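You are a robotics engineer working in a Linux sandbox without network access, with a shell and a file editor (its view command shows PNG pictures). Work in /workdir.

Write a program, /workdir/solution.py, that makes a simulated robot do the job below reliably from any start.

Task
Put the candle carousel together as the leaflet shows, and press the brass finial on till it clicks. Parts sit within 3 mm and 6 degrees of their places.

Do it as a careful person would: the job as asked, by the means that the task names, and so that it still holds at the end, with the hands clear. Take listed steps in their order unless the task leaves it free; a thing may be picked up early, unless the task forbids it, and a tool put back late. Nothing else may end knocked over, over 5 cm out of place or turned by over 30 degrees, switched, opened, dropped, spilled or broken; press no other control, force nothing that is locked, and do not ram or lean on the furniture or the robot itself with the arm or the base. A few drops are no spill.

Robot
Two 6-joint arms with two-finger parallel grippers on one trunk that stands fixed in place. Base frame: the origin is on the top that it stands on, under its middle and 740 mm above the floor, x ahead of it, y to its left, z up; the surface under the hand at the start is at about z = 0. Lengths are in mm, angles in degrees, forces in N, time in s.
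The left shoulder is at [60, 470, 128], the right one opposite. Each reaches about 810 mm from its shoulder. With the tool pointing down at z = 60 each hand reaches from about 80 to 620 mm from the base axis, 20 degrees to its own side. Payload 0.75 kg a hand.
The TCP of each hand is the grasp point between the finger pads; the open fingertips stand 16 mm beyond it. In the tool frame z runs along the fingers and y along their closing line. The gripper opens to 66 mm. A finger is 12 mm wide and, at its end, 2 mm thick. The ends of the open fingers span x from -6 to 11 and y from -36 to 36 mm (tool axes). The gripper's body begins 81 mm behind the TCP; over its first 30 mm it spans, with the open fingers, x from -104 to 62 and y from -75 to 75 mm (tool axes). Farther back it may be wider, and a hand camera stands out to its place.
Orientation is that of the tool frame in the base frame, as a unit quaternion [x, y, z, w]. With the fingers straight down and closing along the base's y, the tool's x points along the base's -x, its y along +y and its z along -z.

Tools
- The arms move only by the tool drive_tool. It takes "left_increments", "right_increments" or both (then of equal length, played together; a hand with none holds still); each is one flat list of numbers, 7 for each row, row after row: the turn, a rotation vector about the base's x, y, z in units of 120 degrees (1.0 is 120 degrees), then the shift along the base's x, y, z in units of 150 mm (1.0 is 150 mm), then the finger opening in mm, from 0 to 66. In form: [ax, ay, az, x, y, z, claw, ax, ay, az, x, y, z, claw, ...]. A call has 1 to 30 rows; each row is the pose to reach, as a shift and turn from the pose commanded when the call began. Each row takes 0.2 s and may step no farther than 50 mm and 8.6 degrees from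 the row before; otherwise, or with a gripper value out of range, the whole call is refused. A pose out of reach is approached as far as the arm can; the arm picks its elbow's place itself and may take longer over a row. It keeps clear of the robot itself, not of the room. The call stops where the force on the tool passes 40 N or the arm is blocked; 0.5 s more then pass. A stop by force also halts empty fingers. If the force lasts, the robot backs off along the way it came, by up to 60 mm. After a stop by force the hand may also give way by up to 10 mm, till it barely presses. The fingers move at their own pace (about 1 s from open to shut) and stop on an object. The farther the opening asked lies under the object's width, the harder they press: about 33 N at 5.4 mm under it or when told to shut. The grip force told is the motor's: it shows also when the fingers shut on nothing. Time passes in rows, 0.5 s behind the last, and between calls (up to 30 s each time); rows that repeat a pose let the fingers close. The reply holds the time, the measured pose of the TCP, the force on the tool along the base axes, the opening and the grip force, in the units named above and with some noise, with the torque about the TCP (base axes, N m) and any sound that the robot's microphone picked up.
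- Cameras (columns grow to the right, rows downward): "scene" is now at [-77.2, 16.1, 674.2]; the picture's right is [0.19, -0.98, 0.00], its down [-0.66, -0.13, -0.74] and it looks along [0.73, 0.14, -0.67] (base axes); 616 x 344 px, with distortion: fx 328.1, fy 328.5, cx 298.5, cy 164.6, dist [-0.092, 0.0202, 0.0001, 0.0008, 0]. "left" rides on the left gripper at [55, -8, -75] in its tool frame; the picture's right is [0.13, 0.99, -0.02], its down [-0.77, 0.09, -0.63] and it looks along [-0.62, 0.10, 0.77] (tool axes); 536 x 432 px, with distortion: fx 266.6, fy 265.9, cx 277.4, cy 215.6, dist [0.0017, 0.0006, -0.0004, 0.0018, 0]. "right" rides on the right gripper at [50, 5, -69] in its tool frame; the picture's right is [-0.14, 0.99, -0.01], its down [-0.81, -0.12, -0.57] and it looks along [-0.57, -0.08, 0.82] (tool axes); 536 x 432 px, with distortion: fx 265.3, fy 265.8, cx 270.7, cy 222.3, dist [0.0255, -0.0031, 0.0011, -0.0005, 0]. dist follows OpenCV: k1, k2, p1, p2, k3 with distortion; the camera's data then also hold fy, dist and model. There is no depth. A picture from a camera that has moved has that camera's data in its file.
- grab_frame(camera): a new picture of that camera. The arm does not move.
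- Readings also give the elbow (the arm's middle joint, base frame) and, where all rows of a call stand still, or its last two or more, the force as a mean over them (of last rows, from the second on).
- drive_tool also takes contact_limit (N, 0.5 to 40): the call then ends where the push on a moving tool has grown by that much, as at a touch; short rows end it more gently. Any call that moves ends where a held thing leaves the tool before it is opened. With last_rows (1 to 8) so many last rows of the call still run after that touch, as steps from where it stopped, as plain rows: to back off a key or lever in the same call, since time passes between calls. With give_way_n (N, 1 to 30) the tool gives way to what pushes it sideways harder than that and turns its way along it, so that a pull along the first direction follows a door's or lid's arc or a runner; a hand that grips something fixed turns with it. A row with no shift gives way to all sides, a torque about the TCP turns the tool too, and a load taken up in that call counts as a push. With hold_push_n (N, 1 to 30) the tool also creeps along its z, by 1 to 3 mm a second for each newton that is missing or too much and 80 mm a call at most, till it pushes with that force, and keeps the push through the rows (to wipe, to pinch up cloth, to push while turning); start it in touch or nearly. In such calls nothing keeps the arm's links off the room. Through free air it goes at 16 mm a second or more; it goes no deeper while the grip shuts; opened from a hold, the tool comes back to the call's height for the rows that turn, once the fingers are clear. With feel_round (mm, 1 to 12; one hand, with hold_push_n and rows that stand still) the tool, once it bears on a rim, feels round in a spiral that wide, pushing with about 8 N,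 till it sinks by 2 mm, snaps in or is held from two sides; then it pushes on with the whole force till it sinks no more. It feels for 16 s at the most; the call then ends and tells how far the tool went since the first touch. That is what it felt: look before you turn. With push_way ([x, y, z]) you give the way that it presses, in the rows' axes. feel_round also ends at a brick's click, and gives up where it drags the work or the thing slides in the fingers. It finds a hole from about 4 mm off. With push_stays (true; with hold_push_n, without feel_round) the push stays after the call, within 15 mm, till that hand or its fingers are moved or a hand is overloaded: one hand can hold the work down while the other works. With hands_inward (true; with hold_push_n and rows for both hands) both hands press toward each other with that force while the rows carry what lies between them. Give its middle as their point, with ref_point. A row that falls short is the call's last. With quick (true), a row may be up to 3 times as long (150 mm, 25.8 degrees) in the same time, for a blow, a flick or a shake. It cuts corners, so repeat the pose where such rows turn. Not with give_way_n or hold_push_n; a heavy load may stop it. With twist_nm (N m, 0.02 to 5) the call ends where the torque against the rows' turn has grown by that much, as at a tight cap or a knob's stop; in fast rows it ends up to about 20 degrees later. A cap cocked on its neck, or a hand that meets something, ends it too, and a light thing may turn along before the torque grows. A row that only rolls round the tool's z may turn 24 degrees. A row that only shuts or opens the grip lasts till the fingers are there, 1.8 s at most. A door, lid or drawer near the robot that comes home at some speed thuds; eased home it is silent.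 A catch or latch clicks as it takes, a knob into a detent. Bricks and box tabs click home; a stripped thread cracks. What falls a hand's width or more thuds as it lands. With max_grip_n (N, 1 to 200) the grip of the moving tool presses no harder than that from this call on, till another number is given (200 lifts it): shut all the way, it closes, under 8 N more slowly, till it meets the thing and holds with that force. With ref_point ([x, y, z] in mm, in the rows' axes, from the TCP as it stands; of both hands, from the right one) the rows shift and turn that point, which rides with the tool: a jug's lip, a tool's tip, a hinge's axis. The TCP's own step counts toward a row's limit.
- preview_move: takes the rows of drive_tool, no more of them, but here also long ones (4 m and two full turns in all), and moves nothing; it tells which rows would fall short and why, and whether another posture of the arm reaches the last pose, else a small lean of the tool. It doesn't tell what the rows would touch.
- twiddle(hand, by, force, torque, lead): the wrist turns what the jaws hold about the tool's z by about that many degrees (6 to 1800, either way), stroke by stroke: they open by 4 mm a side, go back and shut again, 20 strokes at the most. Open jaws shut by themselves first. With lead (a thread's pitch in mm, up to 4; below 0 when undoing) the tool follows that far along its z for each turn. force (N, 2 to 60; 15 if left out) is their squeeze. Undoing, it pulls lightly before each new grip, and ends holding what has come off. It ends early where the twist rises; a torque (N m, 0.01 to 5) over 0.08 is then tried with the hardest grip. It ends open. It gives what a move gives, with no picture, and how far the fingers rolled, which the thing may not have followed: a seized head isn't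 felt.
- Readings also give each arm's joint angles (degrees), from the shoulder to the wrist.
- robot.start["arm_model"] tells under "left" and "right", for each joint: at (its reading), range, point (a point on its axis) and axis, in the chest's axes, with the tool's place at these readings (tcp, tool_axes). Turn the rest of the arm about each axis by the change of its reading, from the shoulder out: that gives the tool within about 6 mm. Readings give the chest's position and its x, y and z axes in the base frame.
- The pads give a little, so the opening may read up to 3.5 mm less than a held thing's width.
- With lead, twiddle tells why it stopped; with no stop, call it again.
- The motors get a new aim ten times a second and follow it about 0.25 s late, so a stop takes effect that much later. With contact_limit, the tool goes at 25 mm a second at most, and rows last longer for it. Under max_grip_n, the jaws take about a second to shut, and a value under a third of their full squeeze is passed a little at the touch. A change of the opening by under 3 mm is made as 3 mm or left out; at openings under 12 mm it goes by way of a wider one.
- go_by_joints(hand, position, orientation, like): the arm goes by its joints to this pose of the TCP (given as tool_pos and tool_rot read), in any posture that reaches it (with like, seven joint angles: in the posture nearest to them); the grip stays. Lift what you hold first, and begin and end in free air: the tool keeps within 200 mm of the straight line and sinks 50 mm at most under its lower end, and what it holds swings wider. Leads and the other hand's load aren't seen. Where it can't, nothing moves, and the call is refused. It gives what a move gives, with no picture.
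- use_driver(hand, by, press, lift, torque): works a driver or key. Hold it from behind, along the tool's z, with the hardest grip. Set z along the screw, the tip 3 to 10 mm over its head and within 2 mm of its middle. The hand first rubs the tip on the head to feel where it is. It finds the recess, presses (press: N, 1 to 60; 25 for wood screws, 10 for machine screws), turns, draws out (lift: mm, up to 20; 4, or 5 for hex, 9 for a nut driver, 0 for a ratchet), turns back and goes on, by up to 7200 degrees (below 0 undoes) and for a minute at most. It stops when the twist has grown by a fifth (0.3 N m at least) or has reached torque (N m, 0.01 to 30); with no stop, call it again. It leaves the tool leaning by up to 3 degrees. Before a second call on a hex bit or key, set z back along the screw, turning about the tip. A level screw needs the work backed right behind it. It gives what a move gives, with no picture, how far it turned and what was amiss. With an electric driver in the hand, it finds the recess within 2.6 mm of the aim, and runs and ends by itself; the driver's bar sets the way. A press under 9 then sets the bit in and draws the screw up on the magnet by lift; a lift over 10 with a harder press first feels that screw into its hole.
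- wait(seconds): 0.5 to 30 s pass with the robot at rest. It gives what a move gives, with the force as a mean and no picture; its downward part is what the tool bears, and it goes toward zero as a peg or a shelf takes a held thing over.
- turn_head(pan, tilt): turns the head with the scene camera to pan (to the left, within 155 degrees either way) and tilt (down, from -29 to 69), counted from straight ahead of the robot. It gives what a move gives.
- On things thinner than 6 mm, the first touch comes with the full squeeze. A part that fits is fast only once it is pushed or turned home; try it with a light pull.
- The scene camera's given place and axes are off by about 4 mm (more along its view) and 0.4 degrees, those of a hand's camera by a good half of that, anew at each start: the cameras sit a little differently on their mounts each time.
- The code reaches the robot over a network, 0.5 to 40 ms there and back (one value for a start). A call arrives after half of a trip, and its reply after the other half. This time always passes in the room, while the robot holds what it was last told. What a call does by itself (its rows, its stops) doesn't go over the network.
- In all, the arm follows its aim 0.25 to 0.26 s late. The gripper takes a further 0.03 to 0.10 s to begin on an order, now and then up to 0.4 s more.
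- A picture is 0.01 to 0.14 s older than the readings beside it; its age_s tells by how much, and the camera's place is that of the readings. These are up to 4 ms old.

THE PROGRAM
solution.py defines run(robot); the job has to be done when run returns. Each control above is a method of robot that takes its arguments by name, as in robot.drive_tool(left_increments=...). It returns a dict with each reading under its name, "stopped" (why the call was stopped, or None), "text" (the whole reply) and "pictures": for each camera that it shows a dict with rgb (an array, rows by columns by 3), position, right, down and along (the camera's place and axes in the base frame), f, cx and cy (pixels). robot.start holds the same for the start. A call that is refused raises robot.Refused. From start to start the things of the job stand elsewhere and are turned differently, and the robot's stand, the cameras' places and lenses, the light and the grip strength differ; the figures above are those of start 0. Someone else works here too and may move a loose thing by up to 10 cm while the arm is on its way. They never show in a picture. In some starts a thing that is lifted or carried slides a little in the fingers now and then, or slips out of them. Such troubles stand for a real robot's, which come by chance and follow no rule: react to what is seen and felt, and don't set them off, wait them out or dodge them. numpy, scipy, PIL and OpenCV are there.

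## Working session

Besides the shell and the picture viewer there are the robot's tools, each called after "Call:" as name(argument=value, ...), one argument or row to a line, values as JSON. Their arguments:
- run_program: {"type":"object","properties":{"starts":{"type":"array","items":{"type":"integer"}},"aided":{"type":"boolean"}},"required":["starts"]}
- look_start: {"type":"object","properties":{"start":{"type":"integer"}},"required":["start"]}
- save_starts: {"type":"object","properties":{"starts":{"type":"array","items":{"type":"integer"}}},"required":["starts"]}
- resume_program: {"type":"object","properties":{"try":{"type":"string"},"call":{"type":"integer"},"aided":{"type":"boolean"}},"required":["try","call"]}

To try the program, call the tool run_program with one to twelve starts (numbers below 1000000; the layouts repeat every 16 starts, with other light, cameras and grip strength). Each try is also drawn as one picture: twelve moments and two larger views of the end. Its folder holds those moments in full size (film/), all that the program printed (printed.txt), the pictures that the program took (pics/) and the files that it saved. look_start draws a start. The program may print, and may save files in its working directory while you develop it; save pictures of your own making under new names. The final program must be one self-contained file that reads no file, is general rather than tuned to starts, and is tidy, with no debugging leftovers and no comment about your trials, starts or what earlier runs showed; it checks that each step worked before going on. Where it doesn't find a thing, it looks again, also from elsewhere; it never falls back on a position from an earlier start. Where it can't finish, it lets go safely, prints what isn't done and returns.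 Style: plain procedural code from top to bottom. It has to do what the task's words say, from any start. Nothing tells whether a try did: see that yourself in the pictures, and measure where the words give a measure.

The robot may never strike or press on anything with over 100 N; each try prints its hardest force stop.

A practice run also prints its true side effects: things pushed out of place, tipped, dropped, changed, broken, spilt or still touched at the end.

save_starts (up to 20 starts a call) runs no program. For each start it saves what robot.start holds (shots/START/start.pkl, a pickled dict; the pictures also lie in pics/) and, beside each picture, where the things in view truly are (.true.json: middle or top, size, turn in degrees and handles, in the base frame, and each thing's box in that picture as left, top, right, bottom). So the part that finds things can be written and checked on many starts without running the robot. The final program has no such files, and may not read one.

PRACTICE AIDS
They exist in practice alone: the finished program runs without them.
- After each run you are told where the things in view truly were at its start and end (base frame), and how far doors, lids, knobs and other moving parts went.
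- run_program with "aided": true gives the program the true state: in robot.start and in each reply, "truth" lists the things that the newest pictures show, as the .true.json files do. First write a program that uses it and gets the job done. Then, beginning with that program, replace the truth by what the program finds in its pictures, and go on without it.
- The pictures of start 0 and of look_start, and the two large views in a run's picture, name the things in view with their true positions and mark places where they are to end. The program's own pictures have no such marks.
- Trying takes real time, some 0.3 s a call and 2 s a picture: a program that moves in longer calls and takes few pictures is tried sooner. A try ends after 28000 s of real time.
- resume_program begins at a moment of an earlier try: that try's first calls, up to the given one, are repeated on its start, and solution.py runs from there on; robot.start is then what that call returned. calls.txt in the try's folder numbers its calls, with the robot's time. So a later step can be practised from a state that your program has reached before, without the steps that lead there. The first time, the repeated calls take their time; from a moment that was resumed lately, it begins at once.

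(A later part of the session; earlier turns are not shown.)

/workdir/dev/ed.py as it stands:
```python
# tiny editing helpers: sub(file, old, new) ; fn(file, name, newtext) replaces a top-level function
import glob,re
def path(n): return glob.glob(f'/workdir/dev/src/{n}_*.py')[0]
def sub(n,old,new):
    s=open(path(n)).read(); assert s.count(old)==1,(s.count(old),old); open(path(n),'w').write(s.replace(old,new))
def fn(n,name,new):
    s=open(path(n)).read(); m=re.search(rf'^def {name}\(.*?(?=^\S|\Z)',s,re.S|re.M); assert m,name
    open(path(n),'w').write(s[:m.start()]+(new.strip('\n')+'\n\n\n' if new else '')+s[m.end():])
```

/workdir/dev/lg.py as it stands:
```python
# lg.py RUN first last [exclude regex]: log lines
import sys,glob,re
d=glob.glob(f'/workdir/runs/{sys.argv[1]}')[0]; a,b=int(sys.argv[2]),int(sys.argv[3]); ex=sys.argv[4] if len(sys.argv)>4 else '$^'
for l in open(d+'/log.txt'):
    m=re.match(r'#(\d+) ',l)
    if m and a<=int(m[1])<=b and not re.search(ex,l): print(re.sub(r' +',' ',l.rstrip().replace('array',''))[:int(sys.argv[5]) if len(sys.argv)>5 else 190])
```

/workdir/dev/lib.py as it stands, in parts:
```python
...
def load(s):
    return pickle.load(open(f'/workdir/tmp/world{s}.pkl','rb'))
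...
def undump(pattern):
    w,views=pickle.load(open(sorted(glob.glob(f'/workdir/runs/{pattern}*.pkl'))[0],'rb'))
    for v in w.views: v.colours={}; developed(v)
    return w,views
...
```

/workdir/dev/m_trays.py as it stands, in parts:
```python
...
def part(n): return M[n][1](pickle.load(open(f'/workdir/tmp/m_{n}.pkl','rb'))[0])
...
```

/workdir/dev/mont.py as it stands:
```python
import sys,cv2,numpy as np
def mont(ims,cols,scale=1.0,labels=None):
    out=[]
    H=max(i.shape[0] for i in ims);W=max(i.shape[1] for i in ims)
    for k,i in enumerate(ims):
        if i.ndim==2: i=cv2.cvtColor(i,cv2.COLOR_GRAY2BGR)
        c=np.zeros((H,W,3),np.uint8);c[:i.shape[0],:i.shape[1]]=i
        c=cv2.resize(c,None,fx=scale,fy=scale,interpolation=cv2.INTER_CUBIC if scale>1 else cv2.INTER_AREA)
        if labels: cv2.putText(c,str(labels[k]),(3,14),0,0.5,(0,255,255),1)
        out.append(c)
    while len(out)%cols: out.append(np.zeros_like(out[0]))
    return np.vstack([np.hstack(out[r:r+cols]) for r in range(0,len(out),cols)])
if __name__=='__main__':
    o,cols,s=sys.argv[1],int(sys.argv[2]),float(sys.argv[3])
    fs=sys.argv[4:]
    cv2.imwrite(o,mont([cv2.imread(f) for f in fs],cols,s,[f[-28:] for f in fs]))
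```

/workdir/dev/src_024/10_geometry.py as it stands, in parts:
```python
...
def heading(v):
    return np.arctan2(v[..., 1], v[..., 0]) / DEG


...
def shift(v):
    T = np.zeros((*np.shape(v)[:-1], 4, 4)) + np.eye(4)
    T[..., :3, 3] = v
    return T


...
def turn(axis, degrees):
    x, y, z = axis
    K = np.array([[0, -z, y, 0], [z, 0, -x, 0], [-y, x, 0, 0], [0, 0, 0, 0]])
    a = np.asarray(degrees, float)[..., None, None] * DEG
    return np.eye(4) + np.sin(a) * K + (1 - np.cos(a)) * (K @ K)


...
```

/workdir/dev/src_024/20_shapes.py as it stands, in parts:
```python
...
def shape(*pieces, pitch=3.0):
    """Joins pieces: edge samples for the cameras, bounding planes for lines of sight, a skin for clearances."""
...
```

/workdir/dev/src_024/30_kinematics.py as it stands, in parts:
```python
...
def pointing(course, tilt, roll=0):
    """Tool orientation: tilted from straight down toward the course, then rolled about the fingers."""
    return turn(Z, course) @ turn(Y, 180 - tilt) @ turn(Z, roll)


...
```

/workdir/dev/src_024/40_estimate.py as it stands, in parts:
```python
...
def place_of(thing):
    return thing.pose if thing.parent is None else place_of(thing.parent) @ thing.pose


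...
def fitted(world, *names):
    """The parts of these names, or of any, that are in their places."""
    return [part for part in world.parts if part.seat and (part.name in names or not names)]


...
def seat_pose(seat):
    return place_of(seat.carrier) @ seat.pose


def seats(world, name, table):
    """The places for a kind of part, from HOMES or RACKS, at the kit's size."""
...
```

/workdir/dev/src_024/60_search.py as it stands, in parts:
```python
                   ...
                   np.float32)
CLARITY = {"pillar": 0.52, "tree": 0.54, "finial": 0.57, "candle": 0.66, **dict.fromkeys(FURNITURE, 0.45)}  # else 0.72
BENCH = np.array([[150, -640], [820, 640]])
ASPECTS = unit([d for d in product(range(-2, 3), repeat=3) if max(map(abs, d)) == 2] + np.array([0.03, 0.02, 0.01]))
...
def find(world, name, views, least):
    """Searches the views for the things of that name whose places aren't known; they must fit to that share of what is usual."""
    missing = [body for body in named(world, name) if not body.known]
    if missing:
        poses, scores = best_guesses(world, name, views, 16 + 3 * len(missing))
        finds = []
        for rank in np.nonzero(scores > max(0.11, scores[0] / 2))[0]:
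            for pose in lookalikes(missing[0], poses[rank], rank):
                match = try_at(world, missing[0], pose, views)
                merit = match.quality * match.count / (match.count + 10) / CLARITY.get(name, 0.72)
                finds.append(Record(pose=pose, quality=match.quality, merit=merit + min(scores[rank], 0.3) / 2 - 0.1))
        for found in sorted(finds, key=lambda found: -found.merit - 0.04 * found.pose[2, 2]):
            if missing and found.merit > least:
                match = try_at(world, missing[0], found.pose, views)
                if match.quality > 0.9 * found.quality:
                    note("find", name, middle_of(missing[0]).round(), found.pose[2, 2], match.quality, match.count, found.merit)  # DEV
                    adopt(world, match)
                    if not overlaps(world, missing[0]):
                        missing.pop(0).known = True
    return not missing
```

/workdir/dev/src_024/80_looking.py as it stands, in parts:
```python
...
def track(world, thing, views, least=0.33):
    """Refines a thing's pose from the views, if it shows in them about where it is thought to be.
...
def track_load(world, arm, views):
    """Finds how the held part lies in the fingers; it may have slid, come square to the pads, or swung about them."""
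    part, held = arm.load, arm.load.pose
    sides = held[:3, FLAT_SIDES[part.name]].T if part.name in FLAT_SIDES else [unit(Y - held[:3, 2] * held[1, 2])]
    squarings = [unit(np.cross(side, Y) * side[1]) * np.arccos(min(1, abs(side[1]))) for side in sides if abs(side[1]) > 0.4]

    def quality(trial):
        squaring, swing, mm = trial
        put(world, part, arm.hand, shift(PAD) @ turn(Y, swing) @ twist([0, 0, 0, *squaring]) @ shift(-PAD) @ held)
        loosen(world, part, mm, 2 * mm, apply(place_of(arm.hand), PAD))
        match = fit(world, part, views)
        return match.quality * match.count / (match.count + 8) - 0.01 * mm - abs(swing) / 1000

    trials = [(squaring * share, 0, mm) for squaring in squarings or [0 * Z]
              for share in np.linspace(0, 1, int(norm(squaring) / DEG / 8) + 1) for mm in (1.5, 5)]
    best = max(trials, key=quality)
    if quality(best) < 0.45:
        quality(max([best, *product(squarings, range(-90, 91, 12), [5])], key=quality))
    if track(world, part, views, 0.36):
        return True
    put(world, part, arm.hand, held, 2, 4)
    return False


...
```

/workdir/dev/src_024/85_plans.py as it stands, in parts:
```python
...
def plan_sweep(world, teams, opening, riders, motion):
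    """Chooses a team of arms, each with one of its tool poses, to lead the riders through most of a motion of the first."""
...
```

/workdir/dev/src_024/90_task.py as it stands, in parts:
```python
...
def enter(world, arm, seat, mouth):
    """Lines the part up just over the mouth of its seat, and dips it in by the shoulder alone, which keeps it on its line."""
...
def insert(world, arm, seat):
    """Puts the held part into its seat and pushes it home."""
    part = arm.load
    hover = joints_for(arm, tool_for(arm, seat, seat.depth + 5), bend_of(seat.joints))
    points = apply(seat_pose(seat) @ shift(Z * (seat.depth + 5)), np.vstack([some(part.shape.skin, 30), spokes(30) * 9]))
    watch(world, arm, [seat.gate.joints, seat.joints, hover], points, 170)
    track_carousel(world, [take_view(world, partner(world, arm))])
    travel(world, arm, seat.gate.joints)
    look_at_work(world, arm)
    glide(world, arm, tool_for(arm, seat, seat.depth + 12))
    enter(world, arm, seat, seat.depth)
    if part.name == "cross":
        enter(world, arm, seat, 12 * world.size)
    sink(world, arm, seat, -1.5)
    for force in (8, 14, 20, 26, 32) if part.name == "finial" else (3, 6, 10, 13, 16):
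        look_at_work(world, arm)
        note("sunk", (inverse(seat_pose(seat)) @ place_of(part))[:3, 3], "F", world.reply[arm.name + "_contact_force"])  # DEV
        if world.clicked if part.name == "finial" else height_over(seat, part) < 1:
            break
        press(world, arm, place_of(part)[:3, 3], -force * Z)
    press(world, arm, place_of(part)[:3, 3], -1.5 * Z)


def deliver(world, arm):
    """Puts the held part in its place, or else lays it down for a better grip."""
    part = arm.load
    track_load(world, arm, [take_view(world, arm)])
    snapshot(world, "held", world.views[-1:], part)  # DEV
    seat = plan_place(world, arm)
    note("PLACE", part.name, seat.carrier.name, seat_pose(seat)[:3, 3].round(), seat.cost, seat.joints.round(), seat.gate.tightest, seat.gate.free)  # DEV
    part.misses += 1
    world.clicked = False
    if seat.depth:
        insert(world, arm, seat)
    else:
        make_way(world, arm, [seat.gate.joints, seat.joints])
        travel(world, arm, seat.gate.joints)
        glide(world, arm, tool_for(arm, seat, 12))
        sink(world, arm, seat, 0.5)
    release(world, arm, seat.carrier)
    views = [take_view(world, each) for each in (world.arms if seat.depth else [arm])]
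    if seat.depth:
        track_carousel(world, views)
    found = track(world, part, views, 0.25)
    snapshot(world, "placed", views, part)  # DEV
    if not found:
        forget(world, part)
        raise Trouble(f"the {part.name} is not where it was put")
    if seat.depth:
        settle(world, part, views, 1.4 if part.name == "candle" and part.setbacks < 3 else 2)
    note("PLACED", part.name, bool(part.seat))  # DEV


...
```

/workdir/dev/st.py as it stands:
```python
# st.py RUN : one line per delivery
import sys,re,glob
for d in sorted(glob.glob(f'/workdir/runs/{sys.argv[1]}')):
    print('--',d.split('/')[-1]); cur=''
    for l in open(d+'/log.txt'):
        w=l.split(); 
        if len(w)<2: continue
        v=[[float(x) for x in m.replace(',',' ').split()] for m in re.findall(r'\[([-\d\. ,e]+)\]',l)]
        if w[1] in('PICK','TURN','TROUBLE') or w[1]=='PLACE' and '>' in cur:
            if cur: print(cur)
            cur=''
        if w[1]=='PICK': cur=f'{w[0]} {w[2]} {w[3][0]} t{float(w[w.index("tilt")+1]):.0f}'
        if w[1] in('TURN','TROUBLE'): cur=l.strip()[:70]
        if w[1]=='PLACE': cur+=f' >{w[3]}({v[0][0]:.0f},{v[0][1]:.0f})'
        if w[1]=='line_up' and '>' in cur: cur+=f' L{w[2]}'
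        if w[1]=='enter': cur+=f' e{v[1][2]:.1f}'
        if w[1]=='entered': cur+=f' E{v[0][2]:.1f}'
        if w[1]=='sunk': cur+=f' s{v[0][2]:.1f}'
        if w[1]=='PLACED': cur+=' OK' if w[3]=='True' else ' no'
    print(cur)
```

View /workdir/tmp/a.png

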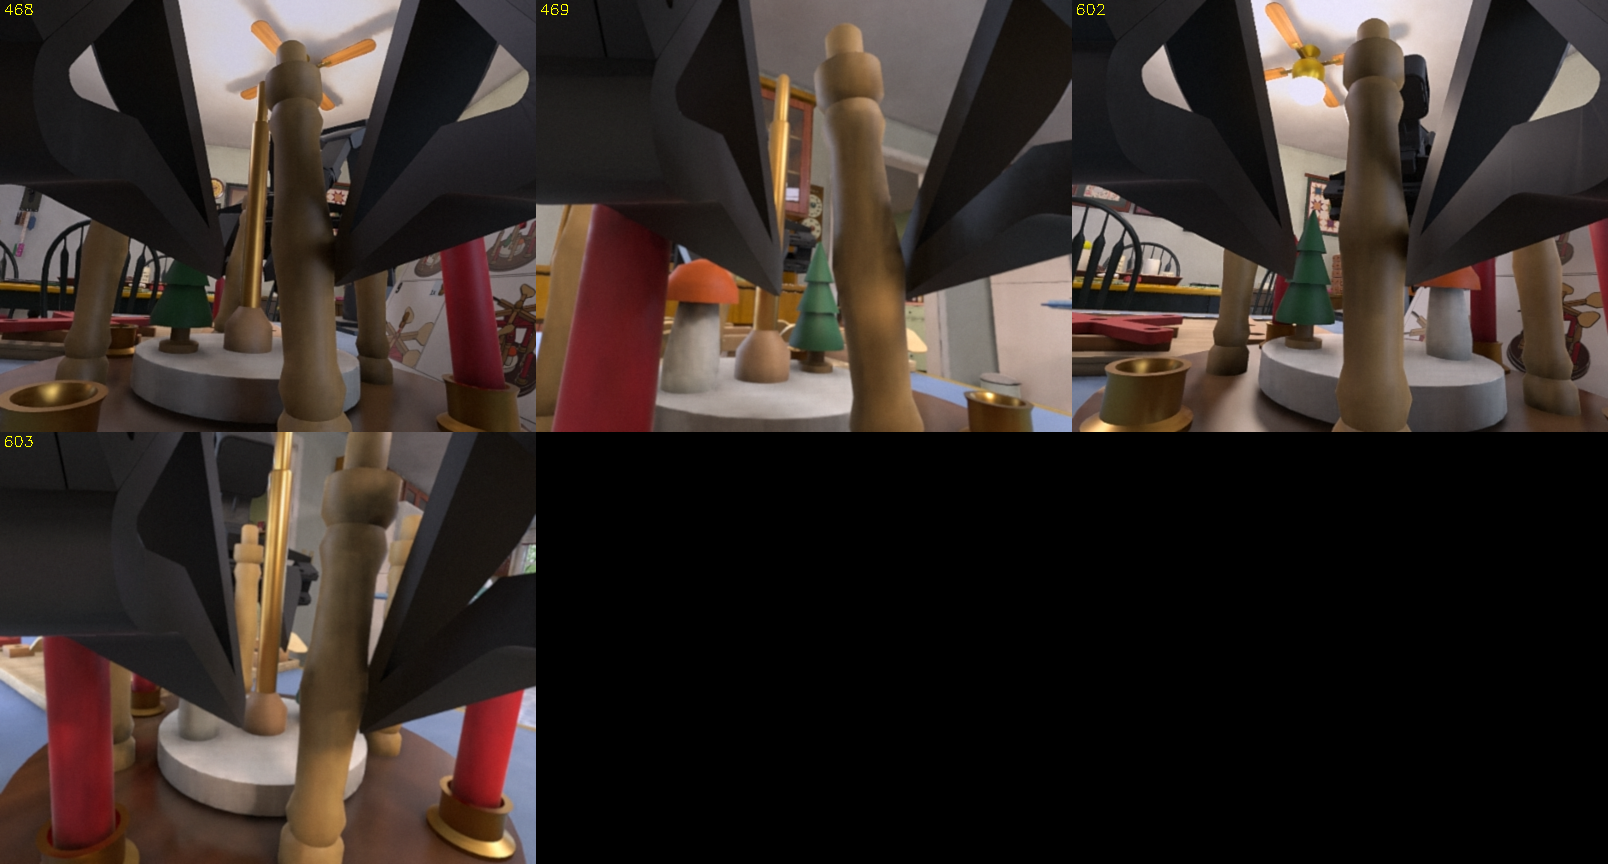

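```bash
cd /workdir && cat > tmp/t16.py <<'E'
import sys; sys.path.insert(0,'/workdir/dev')
from lib import *
from multiprocessing import Pool
def teams_for(world,courses,gaps_):
    base=world.bodies[0]
    course, tilt, height = np.array(list(product(courses, range(18, 67, 4),(9.5,11)))).T
    posts=[s.pose[:3,3] for s in seats(world,'candle',HOMES)]
    tools=[place_of(base)@shift(p+np.outer(height*world.size,Z))@pointing(course+heading(p),tilt)@shift(-PAD) for p in posts]
    return [[(world.arms[0],tools[k]),(world.arms[1],tools[(k+g)%4])] for k in range(4) for g in gaps_]
def job(a):
    run,pos=a
    w,_=undump(f'{run}/world_*_end'); o=f'{run[-3:]} {pos} size {w.size:.2f}:'
    for p in w.parts:
        if p.name in('cross','hub','vane','finial') and not os.environ.get('ALL'): p.known=False; p.seat=None
    for b in w.bodies[1:3]: b.pose=shift([*(np.array(pos)-place_of(w.bodies[0])[:2,3]),0])@b.pose
    base=w.bodies[0]
    for label,courses,g in (('opp',range(160,201,5),[2]),('wide',range(145,216,7),[2]),('adj',range(160,201,5),[1])):
        o+=f'\n   {label}'
        for yaw in range(0,90,15):
            base.pose=shift([*pos,base.pose[2,3]])@turn(Z,yaw); r=[]
            for d in(-60,60):
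                try: p=plan_sweep(w,teams_for(w,courses,g),34,[base,*fitted(w)],np.r_[0,0,0,0,0,d*DEG]); r.append(f'{heading(p.sweep[-1][:3,0]):.0f}[{sum(x.cost for x in p.ways):.0f}]')
                except Trouble: r.append('X')
            o+=f' {yaw}:'+'/'.join(r)
    return o
for r in Pool(2).imap(job,[('024_start128',(445,30)),('024_start129',(450,30)),('024_start132',(420,-90)),('024_start135',(390,55))]): print(r,flush=True)
E
time python3 tmp/t16.py
```

```text
128 (445, 30) size 0.92:
   opp 0:-48[7]/39[6] 15:-60[7]/30[9] 30:-60[7]/12[7] 45:-48[9]/60[6] 60:-21[7]/60[7] 75:-30[6]/48[6]
   wide 0:-60[7]/48[7] 15:-60[7]/39[8] 30:-60[7]/60[7] 45:-60[7]/60[6] 60:-30[7]/60[6] 75:-39[6]/60[7]
   adj 0:-60[7]/60[7] 15:-60[7]/60[7] 30:-39[9]/60[7] 45:-48[7]/60[7] 60:-60[7]/48[8] 75:-60[7]/30[8]
129 (450, 30) size 1.04:
   opp 0:-48[8]/39[7] 15:-60[8]/21[7] 30:-60[8]/12[8] 45:X/60[8] 60:-12[7]/60[7] 75:-30[7]/48[7]
   wide 0:-48[7]/48[8] 15:-60[7]/30[7] 30:-60[8]/48[9] 45:-60[8]/60[8] 60:-30[8]/60[7] 75:-39[7]/60[7]
   adj 0:-60[9]/60[8] 15:-60[12]/60[9] 30:-48[9]/60[10] 45:-60[8]/39[9] 60:-60[8]/39[12] 75:-60[9]/60[8]
132 (420, -90) size 0.99:
   opp 0:-39[8]/48[8] 15:-48[7]/30[7] 30:-60[8]/21[9] 45:-60[8]/X 60:X/60[7] 75:-21[7]/60[8]
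   wide 0:-39[7]/48[7] 15:-60[7]/39[8] 30:-60[8]/30[10] 45:-60[8]/60[7] 60:-60[10]/60[7] 75:-30[7]/60[8]
   adj 0:X/48[10] 15:-39[10]/30[9] 30:-30[9]/21[10] 45:-48[9]/X 60:X/X 75:X/X
135 (390, 55) size 0.97:
   opp 0:-60[7]/48[8] 15:-60[7]/30[7] 30:-60[7]/60[7] 45:-60[8]/60[6] 60:-39[8]/60[6] 75:-48[7]/60[7]
   wide 0:-60[7]/48[7] 15:-60[7]/60[9] 30:-60[6]/60[7] 45:-60[7]/60[6] 60:-48[8]/60[6] 75:-60[8]/60[7]
   adj 0:-60[10]/60[14] 15:X/60[12] 30:-21[9]/48[10] 45:-39[9]/39[10] 60:-48[11]/21[10] 75:-60[11]/12[11]
real	4m28.345s
user	8m38.470s
sys	0m0.376s
```

```bash
cd /workdir && python3 - <<'E'
import sys; sys.path.insert(0,'dev')
from ed import *
fn(85,'plan_base_move','''
def plan_base_move(world, way, degrees):
    """Both hands take opposite cups from outside, under the candles."""
    course, tilt, height = np.array(list(product(range(145, 216, 7), range(18, 67, 4), (9.5, 11)))).T
    tools = [seat_pose(cup) @ shift(np.outer(height * world.size, Z)) @ pointing(course + heading(cup.pose[:3, 3]), tilt) @ shift(-PAD)
             for cup in seats(world, "candle", HOMES)]
    teams = [list(zip(world.arms, (tools[k], tools[k - 2]))) for k in range(4)]
    return plan_sweep(world, teams, 34, [world.bodies[0], *fitted(world)],
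                      np.r_[way, 0, 0, np.clip(degrees + 4 * np.sign(degrees), -70, 70) * DEG])
''')
E
python3 dev/lg.py 024_start128 662 672 'track (spindle|tree|toad|vane|pillar tray)|swing|still (vane|cand)' 150 | tail -22; echo; python3 dev/lg.py 024_start134 725 800 'track|swing|still|spin' 170
```

```text
#664 settled 3.08
#664 settle pillar [0.18 0.06 0.01] 0.10 0.00
#664 track pillar True 0.67 358 [-0.15 -0.16 0.01 0.09 -0. -0.14]
#664 settled 0.02
#664 settle pillar [-0.03 -0.09 -0. ] 0.13 -0.00
#664 track pillar True 0.65 387 [-0.07 -0.13 -0.04 0.11 -0.02 -0.07]
#664 settled -0.04
#664 settle pillar [ 0.02 -0.21 -0.07] 0.40 -0.00
#664 track pillar True 0.68 320 [ 0.16 -0.13 -0.04 0.01 0.38 0.03]
#664 settled -0.10
#664 spin hub 0.00 0.04 0.04
#664 settle pillar [-0.31 0.33 3.08] 2.63 -0.00
#664 track pillar True 0.35 414 [-0.29 -0.1 0.52 -1.15 -1.76 1.09]
#664 settled 3.58
#664 spin hub 0.00 0.04 0.04
#664 settle pillar [-0.27 0.08 3.58] 2.10 0.00
#664 track pillar True 0.37 413 [-0.31 0.06 -0.43 -1.25 -2.28 0.74]
#664 settled 3.14
#664 PICK pillar right [355. -12. 15.] 4.30 [57. 16. 96. 0. 27. -2.] tilt 42.00 [ 0. -0. 104.73] 42.31 12.98 32.00
#669 track pillar True 0.77 178 [ 1.38 -0.13 -1.69 -0.18 -7.38 1.89]
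#669 === step 26 t 886.20 real 1488 cpu 235 size 92.68 seated 10 unknown []
#669 PICK pillar right [356. -14. 13.] 2.90 [ 59. 30. 67. -2. 66. -13.] tilt 24.00 [ -0. -0. 104.73] 42.31 13.30 32.00

#725 gap 20.70 21.97
#726 glide right [ 0. 0. 22.] err [0.03 0.31 0.33] F [-0.1, -0.4, -3.5]
#727 glide right [-0. -0. 14.] err [0.53 0.12 1.62] F [0.4, 0.0, -3.7]
#727 === step 27 t 1015.20 real 1686 cpu 264 size 99.85 seated 11 unknown []
#728 PLACE cross base [437. -5. 122.] 0.20 [ 41. 34. 61. 20. 72. -59.] 18.85 32.00
#736 glide right [ 0. -5. -3.] err [-0.33 0.04 1.08] F [2.0, 1.7, -1.3]
#737 glide right [ 0. -0. -8.] err [ 0.12 -0.13 0.03] F [1.5, 1.9, 2.7]
#753 line_up 13 [-0.18 -0.04 1.17]
#754 enter [0. 0. 0.] [ 1.03 -0.1 -6.39] F [-7.2, -6.5, -3.9]
#756 entered [ 0.92 -0.09 -6.54] 0.38
#757 glide right [ -2. -0. -26.] err [-1.88 1.27 4.39] F [8.7, 5.7, 3.5]
#773 line_up 13 [-0.49 0.12 5.69]
#774 enter [0. 0. 0.] [ 1.28 -0.44 -8.24] F [-6.7, -6.4, -1.8]
#776 entered [ 1.13 0.11 -2.05] 7.34
#777 glide right [ 0. -0. -11.] err [0.83 3.06 9.59] F [-1.8, -1.5, 9.7]
#779 sunk [2.74 2.91 6.61] F [-1.8, -1.5, 9.7]
#782 sunk [1.97 2.22 6.44] F [-2.6, -2.8, 6.4]
#785 sunk [2.54 1.7 6.37] F [-0.8, -2.5, 11.9]
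#788 sunk [1.83 1.05 6.53] F [4.3, 3.5, 16.8]
#791 sunk [1.73 0.02 6.31] F [-2.8, -1.3, 16.8]
#795 glide right [ 0. 0. 49.] err [ 1.59 0.47 -2.54] F [-8.1, -7.0, -3.1]
#797 settle cross [-0.45 0.87 6.39] 5.41 -0.19
#797 PLACED cross False
#797 === step 28 t 1089.00 real 1845 cpu 278 size 99.83 seated 11 unknown []
#797 PICK cross left [438. -4. 128.] 4.48 [-44. 35. 57. -18. 70. 43.] tilt 30.00 [ 0. 29.95 4.99] 47.96 13.09 32.00
```

```bash
cd /workdir && python3 dev/lg.py 024_start133 55 80 'find|spin hub|swing' 170 | tail -22; echo; python3 dev/lg.py 024_start133 960 985 'xxx' 170 | head -24
```

```text
#58 track spindle True 0.83 347 [-1.64 -0.49 1.29 0.01 -0.18 -0.27]
#59 glide right [ -7. 36. -14.] err [-0.06 0.37 -0.63] F [9.6, -2.2, -0.5]
#60 track spindle True 0.85 262 [ 0.08 0.34 -0.2 -0.09 0.1 -0.04]
#61 glide right [-1. 5. -4.] err [ 0.2 -0.23 -0.3 ] F [9.5, -1.8, -1.4]
#61 line_up 0 [-0.24 0.24 0.3 ]
#62 gap 9.10 9.72
#63 glide right [ 0. 0. 22.] err [-0.09 -0.59 -1.61] F [-1.6, 1.2, -5.1]
#64 glide right [ 0. 0. 14.] err [-0.14 -0.55 -2. ] F [-1.4, -0.6, -4.9]
#64 === step 2 t 102.80 real 325 cpu 71 size 101.21 seated 0 unknown []
#65 track spindle True 0.85 232 [-0.01 0.48 -0.02 0.14 0.15 0.09]
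#65 PLACE spindle base [421. -95. 22.] 0.05 [ 46. 15. 102. 2. 27. -4.] 18.23 32.00
#67 still base 0.83 321
#67 spin base 0.00 0.32 0.32
#71 still base 0.86 310
#71 spin base 0.00 0.17 0.17
#71 track spindle True 0.82 316 [-6.49 -1.02 0.54 -0.79 5.46 4.65]
#71 TROUBLE the spindle or its seat has turned
#71 === step 3 t 110.50 real 350 cpu 75 size 101.17 seated 0 unknown []
#73 glide right [-0. -0. 14.] err [-0.03 -0.95 -3.76] F [-0.4, 0.0, -6.2]
#77 track base True 0.82 332 [ 0.3 -0.02 -0.05 0. 0. 0.02]
#77 track pillar tray True 0.57 203 [ 0.35 -0.03 -0.24 0. 0. -0.05]
#77 track vane tray True 0.71 174 [ 0.14 -0.31 0.08 0. 0. -0.07]

#960 line_up 3 [0.26 0.16 0.35]
#961 gap 11.20 11.48
#962 glide left [ 0. 0. 22.] err [-0.4 0.45 -1.26] F [-1.2, 0.3, -4.3]
#963 glide left [ 0. -0. 7.] err [ 0.77 -0.58 2.28] F [8.0, -8.4, -1.5]
#963 === step 44 t 1282.50 real 2174 cpu 312 size 100.72 seated 18 unknown []
#964 twin vane -0.19
#964 track vane True 0.69 89 [-0.44 -0.02 0.46 -1.63 0.08 0.89]
#964 PLACE vane hub [413. -79. 166.] 0.03 [-56. 31. 61. -5. 52. 9.] 11.18 31.92
#966 swing right [36. 7. 80. 5. 83. -0.] err [ 0.25 0.01 0.04 -0.51 0.02 0.4 ]
#967 swing right [ 34. 5. 74. 34. 65. -16.] err [ 0.02 0.01 0.12 -0.18 0.24 0.31]
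#968 swing right [ 27. 7. 87. 34. 64. -16.] err [ 0.09 -0.03 -0.04 0.14 -0.04 -0.16]
#969 still base 0.85 71
#969 spin base 0.00 0.22 0.22
#969 track spindle True 0.74 107 [-0.21 -0.6 0.05 -0.13 -0.23 0.05]
#969 spin spindle 44.00 0.11 0.04
#969 track tree True 0.59 39 [-1.07 -1.66 -0.03 0.3 0.01 -3.52]
#969 track toadstool False 0.00 0 [ 0. -0. 0. -0. 0. -0.]
#969 track hub True 0.81 51 [-0.16 0.26 0.36 1.3 2.03 2.16]
#969 spin hub 2.00 0.44 0.42
#969 track vane True 0.85 176 [ 0.21 0.48 0.3 2.35 -0.19 1.11]
#969 track vane True 0.78 116 [ 0.19 -0.12 0.45 0.56 -0.75 -0.54]
#969 track vane True 0.83 70 [ 0.07 -0.57 0.22 -2.89 1.4 -1.44]
#969 track vane True 0.78 156 [ 0.37 0.07 0.22 0.93 -0.91 0.55]
#969 track vane True 0.92 81 [ 0.41 0.2 0.03 0.07 -1.59 0.85]
```

```bash
cd /workdir && cat dev/snaps.py | head -20; python3 - <<'E'
import pickle,cv2,numpy as np
def get(run,calls):
    f=open(f'/workdir/runs/{run}/snaps.pkl','rb'); o=[]
    while True:
        try: c,t,n,b=pickle.load(f)
        except EOFError: break
        if c in calls and t!='survey': o.append(cv2.imdecode(np.frombuffer(b,np.uint8),1))
    return o
a=np.hstack(get('024_start133',(65,71))); b=np.hstack(get('024_start128',(1149,))+get('024_start131',(703,))+get('024_start134',(1232,)))
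cv2.imwrite('/workdir/tmp/a.png',np.vstack([a,b]))
E
python3 dev/lg.py 024_start128 1146 1165 'swing|still|spin|settle|track (base|pil|spi|tree|toad|can|hub|vane tray)|track vane True' 150;  python3 dev/lg.py 024_start131 690 720 'swing|still|spin|settle|track (base|pil|spi|tree|toad|can|hub|vane tray)' 150; python3 dev/lg.py 024_start134 1227 1246 'swing|still|spin|settle|track (base|pil|spi|tree|toad|can|hub|vane tray)' 150
```

```text
# snaps.py RUN first last [tags] : montage of dev snapshots -> tmp/a.png
import sys,pickle,glob,cv2,numpy as np
d=glob.glob(f'/workdir/runs/{sys.argv[1]}')[0]; a,b=int(sys.argv[2]),int(sys.argv[3]); tags=sys.argv[4:]
f=open(d+'/snaps.pkl','rb'); T=[]
while True:
    try: c,tag,name,j=pickle.load(f)
    except EOFError: break
    if a<=c<=b and (tag in tags or name in tags or not tags and tag!='survey'):
        im=cv2.imdecode(np.frombuffer(j,np.uint8),1)
        if tag=='survey': cv2.imwrite('/workdir/tmp/a.png',im); sys.exit()
        T+=np.split(im,im.shape[1]//320,1)
print(len(T)); T=T[:18]; n=min(6,len(T)); T+=[T[0]*0]*(-len(T)%n)
cv2.imwrite('/workdir/tmp/a.png',np.vstack([np.hstack(T[i:i+n]) for i in range(0,len(T),n)]))
#1146 glide right [-31. -39. 49.] err [-0.65 -0.92 0.02] F [5.5, 5.8, 1.6]
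#1146 === step 49 t 1506.80 real 2490 cpu 360 size 92.41 seated 18 unknown []
#1146 PICK vane left [369. 464. 60.] 1.04 [ 7. 5. 119. -13. 59. -3.] tilt 24.59 [18.77 -0.01 6.06] 36.53 12.82 32.00
#1149 twin vane 0.06
#1149 track vane False 0.18 187 [-0. 0. -0. 0. -0. 0.]
#1149 TROUBLE the vane is not where it was
#1149 === step 50 t 1511.30 real 2496 cpu 361 size 92.41 seated 18 unknown ['vane']
#1162 find vane [418. 438. 4.] 0.97 0.76 206 1.00
#1162 PICK vane left [373. 419. 13.] 14.99 [ 12. 19. 116. 146. -69. 12.] tilt 12.00 [12.94 -0. 6.01] 22.53 5.76 32.00
#690 twin vane -0.25
#690 track vane True 0.72 49 [ 2.83 -1.83 -0.57 0.11 -6.82 -0.18]
#690 PLACE vane table [258. 335. 8.] 4.11 [ -31. 17. 117. -4. 79. -127.] 19.33 32.00
#691 glide left [-0. 0. 21.] err [-0.37 0.46 -0.9 ] F [-0.5, 0.6, -4.3]
#694 glide left [ 8. -2. -14.] err [ 0.66 -0.54 0.39] F [-4.2, 2.3, 1.7]
#695 glide left [ -6. 1. -10.] err [ 0.79 -0.32 1.99] F [2.7, -0.8, 10.0]
#697 glide left [ 25. -10. 41.] err [-0.37 0.92 0.83] F [-1.2, 0.0, -3.0]
#698 twin vane -0.30
#698 track vane True 0.96 52 [ 0.43 -0.22 0.61 -1.44 1.82 1.84]
#698 PLACED vane False
#698 === step 29 t 910.40 real 1567 cpu 235 size 102.49 seated 13 unknown []
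#698 PICK vane left [631. 138. 20.] 0.92 [-35. 45. 63. 16. 46. -32.] tilt 30.00 [28.7 -0. 6.66] 37.68 13.02 32.00
#703 twin vane -0.04
#703 track vane False 0.12 57 [-0. -0. 0. 0. 0. -0.]
#703 TROUBLE the vane is not where it was
#703 === step 30 t 916.30 real 1573 cpu 236 size 102.49 seated 13 unknown ['vane']
#715 find vane tray [473. 205. 1.] 1.00 0.51 1207 1.21
#715 find vane [532. 159. 26.] 1.00 0.80 392 1.11
#715 find vane [389. 127. 22.] 0.93 0.78 248 1.06
#715 find vane [551. 219. 25.] 1.00 0.78 246 1.04
#715 find vane [389. 201. 24.] 1.00 0.76 184 1.02
#715 find vane [415. 262. 24.] 1.00 0.75 171 1.01
#1227 glide right [-36. -41. 54.] err [-0.59 -1.02 0.31] F [5.7, 5.7, 1.6]
#1227 === step 49 t 1679.90 real 2769 cpu 377 size 99.49 seated 18 unknown []
#1227 PICK vane left [414. 441. 19.] 8.58 [ 13. 37. 87. 149. -89. 16.] tilt 12.00 [41.79 -0. 6.47] 37.34 5.07 32.00
#1232 twin vane -0.18
#1232 track vane False 0.37 38 [ 0. -0. 0. -0. 0. -0.]
#1232 TROUBLE the vane is not where it was
#1232 === step 50 t 1689.00 real 2777 cpu 378 size 99.49 seated 18 unknown ['vane']
#1245 track vane True 0.67 380 [ 0.35 -0.24 0.61 0.82 -0.25 -0.34]
#1245 track vane True 0.71 303 [ 0.44 0.05 0.49 0.57 -0.26 -0.12]
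#1245 track vane True 0.74 357 [ 0.52 0.14 0.63 -0.09 -0.73 -0.21]
#1245 track vane True 0.72 310 [ 0.3 -0.09 0.24 0.83 0.16 -0.33]
#1245 track vane True 0.67 363 [ 0.64 0.23 0.75 0.88 -1.15 0.07]
#1245 find vane [463. 455. 4.] 0.46 0.69 277 0.95
#1245 PICK vane left [411. 452. 7.] 10.78 [ 11. 34. 91. -23. 88. -160.] tilt 18.00 [13.93 -0. 6.47] 23.34 5.98 32.00
```

View /workdir/tmp/a.png

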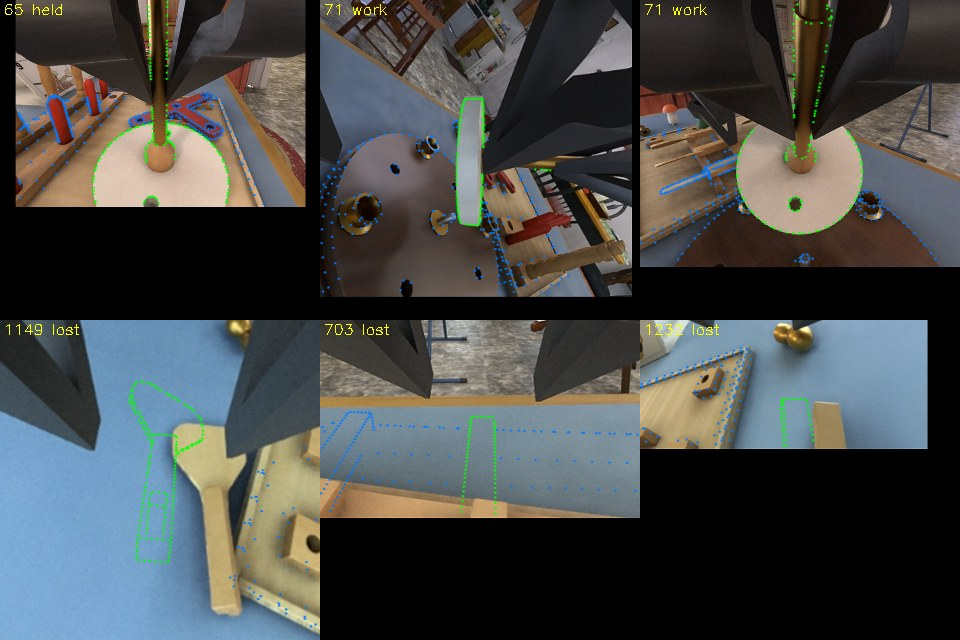

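```bash
cd /workdir && python3 dev/lg.py 024_start128 829 856 'swing|still|spin|settle' 170; python3 dev/lg.py 024_start134 910 925 'swing|still|spin|settle' 170; grep -h "heard" runs/024_start*/log.txt | grep -v snap | cut -c1-150 | head; cat > dev/sn.py <<'E'
# sn.py RUN:call,call RUN:call ... : snapshots -> tmp/a.png
import pickle,cv2,numpy as np,sys,glob
T=[]
for a in sys.argv[1:]:
    run,calls=a.split(':'); calls=[int(c) for c in calls.split(',')]; f=open(glob.glob(f'/workdir/runs/*{run}')[-1]+'/snaps.pkl','rb'); S=[]
    while True:
        try: S.append(pickle.load(f))
        except EOFError: break
    for c in calls:
        s=min((s for s in S if s[1]!='survey'),key=lambda s:abs(s[0]-c)); im=cv2.imdecode(np.frombuffer(s[3],np.uint8),1); T+=np.split(im,im.shape[1]//320,1)
n=min(4,len(T)); T+=[T[0]*0]*(-len(T)%n); cv2.imwrite('/workdir/tmp/a.png',np.vstack([np.hstack(T[i:i+n]) for i in range(0,len(T),n)]))
E
python3 dev/sn.py 024_start128:843,853 024_start134:913,922
```

```text
#829 track tree True 0.63 22 [ 0.26 0.14 -0.06 -0.23 0.22 -0.55]
#829 track toadstool True 0.78 25 [-0.11 -0.17 0.16 -0.09 -0.83 0.22]
#829 track hub True 0.84 363 [ 0.89 -2.76 -0.24 -0.85 -1.65 -0.05]
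#829 track hub True 0.85 351 [ 0.13 -0.46 0.03 0.18 -0.37 -0. ]
#829 PLACED hub True
#829 === step 32 t 1074.10 real 1765 cpu 273 size 92.71 seated 13 unknown []
#829 PICK vane left [663. 128. 13.] 3.43 [-29. 56. 46. -9. 44. 119.] tilt 64.74 [ 8.13 -1.25 8.24] 36.57 6.61 32.00
#834 twin vane -0.13
#834 track vane True 0.83 214 [ 0.09 0.91 -0.98 0.09 -0.01 -0.14]
#835 glide left [ 26. -21. -47.] err [-0.67 0.44 -0.31] F [-11.3, 6.5, 0.9]
#836 twin vane -0.12
#836 track vane True 0.85 228 [ 0.27 0.05 0.54 -0.44 0.03 -0.04]
#837 glide left [ 3. -3. -6.] err [ 1.16 -0.39 0.68] F [-11.9, 7.4, -0.1]
#839 line_up 2 [-0.76 0. -0.27]
#840 gap 10.00 10.57
#841 glide left [ 0. 0. 22.] err [-1.24 -0.06 -0.58] F [0.2, -0.5, -2.4]
#842 glide left [ 0. 0. 14.] err [-0.51 -0.81 -2.21] F [-0.9, 0.0, -3.4]
#842 === step 33 t 1093.70 real 1786 cpu 275 size 92.71 seated 13 unknown []
#843 twin vane 0.09
#843 track vane True 0.51 126 [ 2.48 -5.9 5.85 -16.91 1.13 -5.49]
#843 PLACE vane table [369. 462. 58.] 21.40 [ 35. 27. 121. -57. 88. 24.] 18.48 32.00
#844 glide left [-0. 0. 21.] err [-0.48 1.14 -1.03] F [-0.1, 1.5, -4.9]
#849 glide left [ 7. 3. -25.] err [-0.16 0. 1.48] F [-6.0, -3.2, 5.4]
#850 glide left [ -7. -2. -10.] err [ 2.15 -0.07 3.87] F [3.6, 1.3, 7.1]
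#852 glide left [-10. 73. 24.] err [ 0.37 -0.32 0.74] F [-3.1, -4.1, 0.9]
#853 twin vane -0.17
#853 track vane True 0.35 162 [ 0.78 2.22 -4.53 -9.79 -7.75 -5.06]
#853 PLACED vane False
#853 === step 34 t 1115.50 real 1815 cpu 278 size 92.71 seated 13 unknown []
#853 PICK vane left [489. 204. 24.] 1.08 [-35. 26. 92. 8. 52. -37.] tilt 12.00 [25.96 -0. 6.03] 36.57 11.30 32.00
#910 twin vane -0.06
#910 track vane True 0.59 69 [-0.56 2.95 3.57 1.1 0.05 -1.66]
#910 PLACE vane table [414. 441. 19.] 6.55 [-24. 36. 93. 37. 92. 143.] 18.59 32.00
#917 glide left [ 0. 8. -19.] err [ 0.11 -0.45 -1.19] F [-1.5, 0.2, 1.2]
#918 glide left [-1. -6. -8.] err [0.36 1.14 0.67] F [-5.1, 1.9, 1.3]
#920 glide left [ 19. -59. 46.] err [-0.9 1.35 -0.11] F [-6.7, 3.9, 0.4]
#921 twin vane -0.03
#921 track vane True 0.48 111 [ 0.11 -0.16 -2.81 1.71 0.73 -4.15]
#921 PLACED vane False
#921 === step 34 t 1257.40 real 2078 cpu 299 size 99.82 seated 13 unknown []
#921 PICK vane left [614. 289. 19.] 0.88 [-22. 36. 75. 10. 53. -31.] tilt 18.00 [27.95 0. 6.49] 37.38 12.82 31.71
```

View /workdir/tmp/a.png

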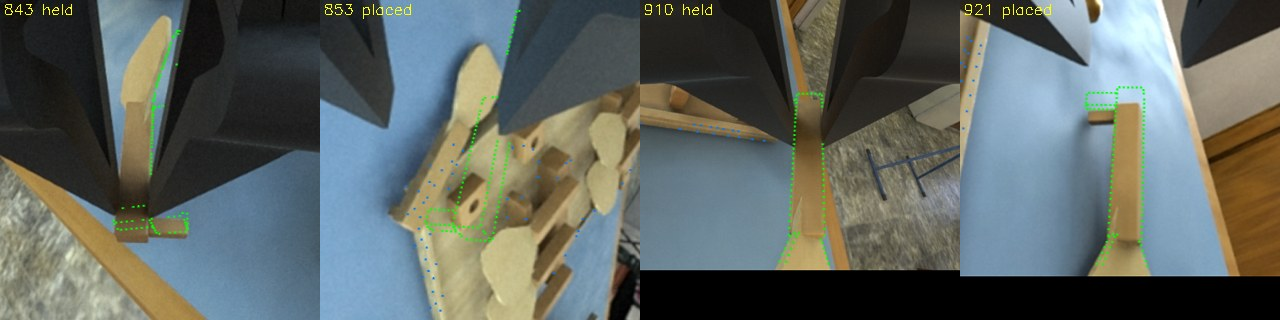

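```bash
cd /workdir && python3 - <<'E'
import sys; sys.path.insert(0,'dev')
from ed import *
sub(60,'''CLARITY = {"pillar": 0.52, "tree": 0.54, "finial": 0.57, "candle": 0.66, **dict.fromkeys(FURNITURE, 0.45)}  # else 0.72
''','''# How well each thing's shape usually fits its edges in a picture.
CLARITY = {**dict.fromkeys(SHAPES, 0.72), **dict.fromkeys(FURNITURE, 0.45),
           "pillar": 0.52, "tree": 0.54, "finial": 0.57, "candle": 0.66}
''')
sub(60,'CLARITY.get(name, 0.72)','CLARITY[name]')
sub(80,'if quality(best) < 0.45:','if quality(best) < 0.8 * CLARITY[part.name]:')
sub(90,'found = track(world, part, views, 0.25)','found = track(world, part, views, 0.25 if seat.depth else 0.7 * CLARITY[part.name])')
sub(90,'''    enter(world, arm, seat, seat.depth)
    if part.name == "cross":
        enter(world, arm, seat, 12 * world.size)
''','''    enter(world, arm, seat, seat.depth)
    if part.name == "cross":  # it goes on over the spindle's shoulder, then onto the pillars' pegs
        enter(world, arm, seat, 21.2 * world.size)
        enter(world, arm, seat, 12 * world.size)
''')
E
grep -l "slipped" runs/*/log.txt runs/*/printed.txt; grep -h "  text" runs/02[2-4]*/log.txt | sed 's/^#[0-9]* *//; s/[0-9.]\+/N/g' | sort | uniq -c | sort -rn | cut -c1-220 | head; python3 dev/st.py '02[2-4]_start*' | grep " cross" | cut -c1-150
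```

```text
runs/022_start113/log.txt
     30 text ['the left forearm leant on something, up to N N']
     18 text ['heard: snap']
      1 text ['stopped in row N (left hand): the held thing left the tool; the commanded pose is now the measured one']
      1 text ['stopped (left hand): the held thing left the tool; the commanded pose is now the measured one']
      1 text ['heard: thud']
#636 cross r t12 >base(444,-41) L5 e-6.1 E-6.0 L2 e-3.7 E-3.7 s-0.7 OK
#1044 cross r t12 >base(432,-60) L2 e-4.3 E-4.6 L2 e-5.7 E-5.8 s-0.2 OK
#520 cross r t18 >base(422,-5) L5 e-6.2 E-6.4 L8 e-4.8 E-4.7 s-0.1 OK
#591 cross r t30 >base(393,51) L8 e-4.4 E-4.6 L9 e-5.3 E2.0 L6 e-5.0 E-5.1 s0.8 s0.3 OK
#599 cross r t12 >base(416,-22) L2 e-5.6 E-5.6 L2 e-5.9 E-6.0 s0.1 OK
#587 cross r t24 >base(389,44) L1 e-2.1 e-4.6 E-4.8 L4 e-2.4 e-5.5 E-5.6 s0.4 OK
#663 cross r t12 >base(453,-55) L3 e-1.9 e-3.9 E-4.0 L13 e-1.0 e-4.9 E-4.9 s1.2 s-0.0 OK
#650 cross r t18 >base(419,14) L4 e-2.4 e-6.7 E-6.8 L1 e-6.6 E-6.7 s0.5 OK
#618 cross r t18 >base(428,-2) L1 e-4.9 E-4.8 L1 e-4.2 E-4.2 s-0.0 OK
#688 cross r t18 >base(449,-7) L13 e-3.4 E-3.5 L4 e-3.2 E-3.0 s0.0 OK
#686 cross r t18 >base(422,-3) L7 e-4.6 E-4.9 L5 e-4.8 E-4.8 s0.6 OK
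#729 cross r t12 >base(415,-3) L6 e-6.4 E-6.5 L13 e-5.3 E-5.5 s-0.1 OK
#727 cross r t18 >base(416,-3) L13 e-3.3 E-3.4 L13 e-1.9 e-6.2 E-6.4 s-0.1 OK
#690 cross r t24 >base(425,21) L7 e-4.8 E-5.0 L3 e-1.0 e-3.7 E-4.0 s0.5 OK
#635 cross r t12 >base(450,-35) L9 e-4.3 E-4.4 L2 e-6.8 E-6.9 s0.1 OK
#574 cross r t12 >base(441,-63) L5 e-5.5 E-5.7 L8 e-2.6 e-6.6 E-6.6 s0.2 OK
#639 cross r t6 >base(418,-87) L4 e-3.3 E-3.5 L4 e-1.5 e-4.2 E-4.1 s0.2 OK
#577 cross r t6 >base(421,-95) L13 e-1.3 e-6.2 E-6.6 L3 e-4.0 E-4.3 s0.2 OK
#715 cross r t24 >base(437,-5) L13 e-6.4 E-6.5 L13 e-8.2 E-2.0 s6.6 s6.4 s6.4 s6.5 s6.3 no
#797 cross l t30 >base(437,-4) L12 e-2.5 e-5.3 E-6.3 L13 e-3.1 E-3.2 s0.2 OK
#706 cross r t24 >base(395,51) L1 e-4.1 E-4.3 L3 e-5.1 E-5.3 s0.1 OK
```

```bash
cd /workdir && grep -c "leant" runs/02[2-4]*/log.txt | grep -v ":0"; grep -h "leant" runs/02[2-4]*/log.txt | cut -c1-100 | sed -n '1,3p;28,30p'; grep -H "left the tool\|thud" runs/02[2-4]*/log.txt | cut -c1-120
```

```text
runs/023_start127/log.txt:30
#171   text ['the left forearm leant on something, up to 4 N']
#172   text ['the left forearm leant on something, up to 4 N']
#173   text ['the left forearm leant on something, up to 6 N']
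#204   text ['the left forearm leant on something, up to 10 N']
#205   text ['the left forearm leant on something, up to 15 N']
#206   text ['the left forearm leant on something, up to 12 N']
runs/022_start113/log.txt:#687   text ['stopped in row 4 (left hand): the held thing left the tool; the commanded pose i
runs/022_start118/log.txt:#588   text ['stopped (left hand): the held thing left the tool; the commanded pose is now the
runs/022_start118/log.txt:#588 TROUBLE a move stopped short: stopped (left hand): the held thing left the tool; the comm
runs/023_start120/log.txt:#1388   text ['heard: thud']
```

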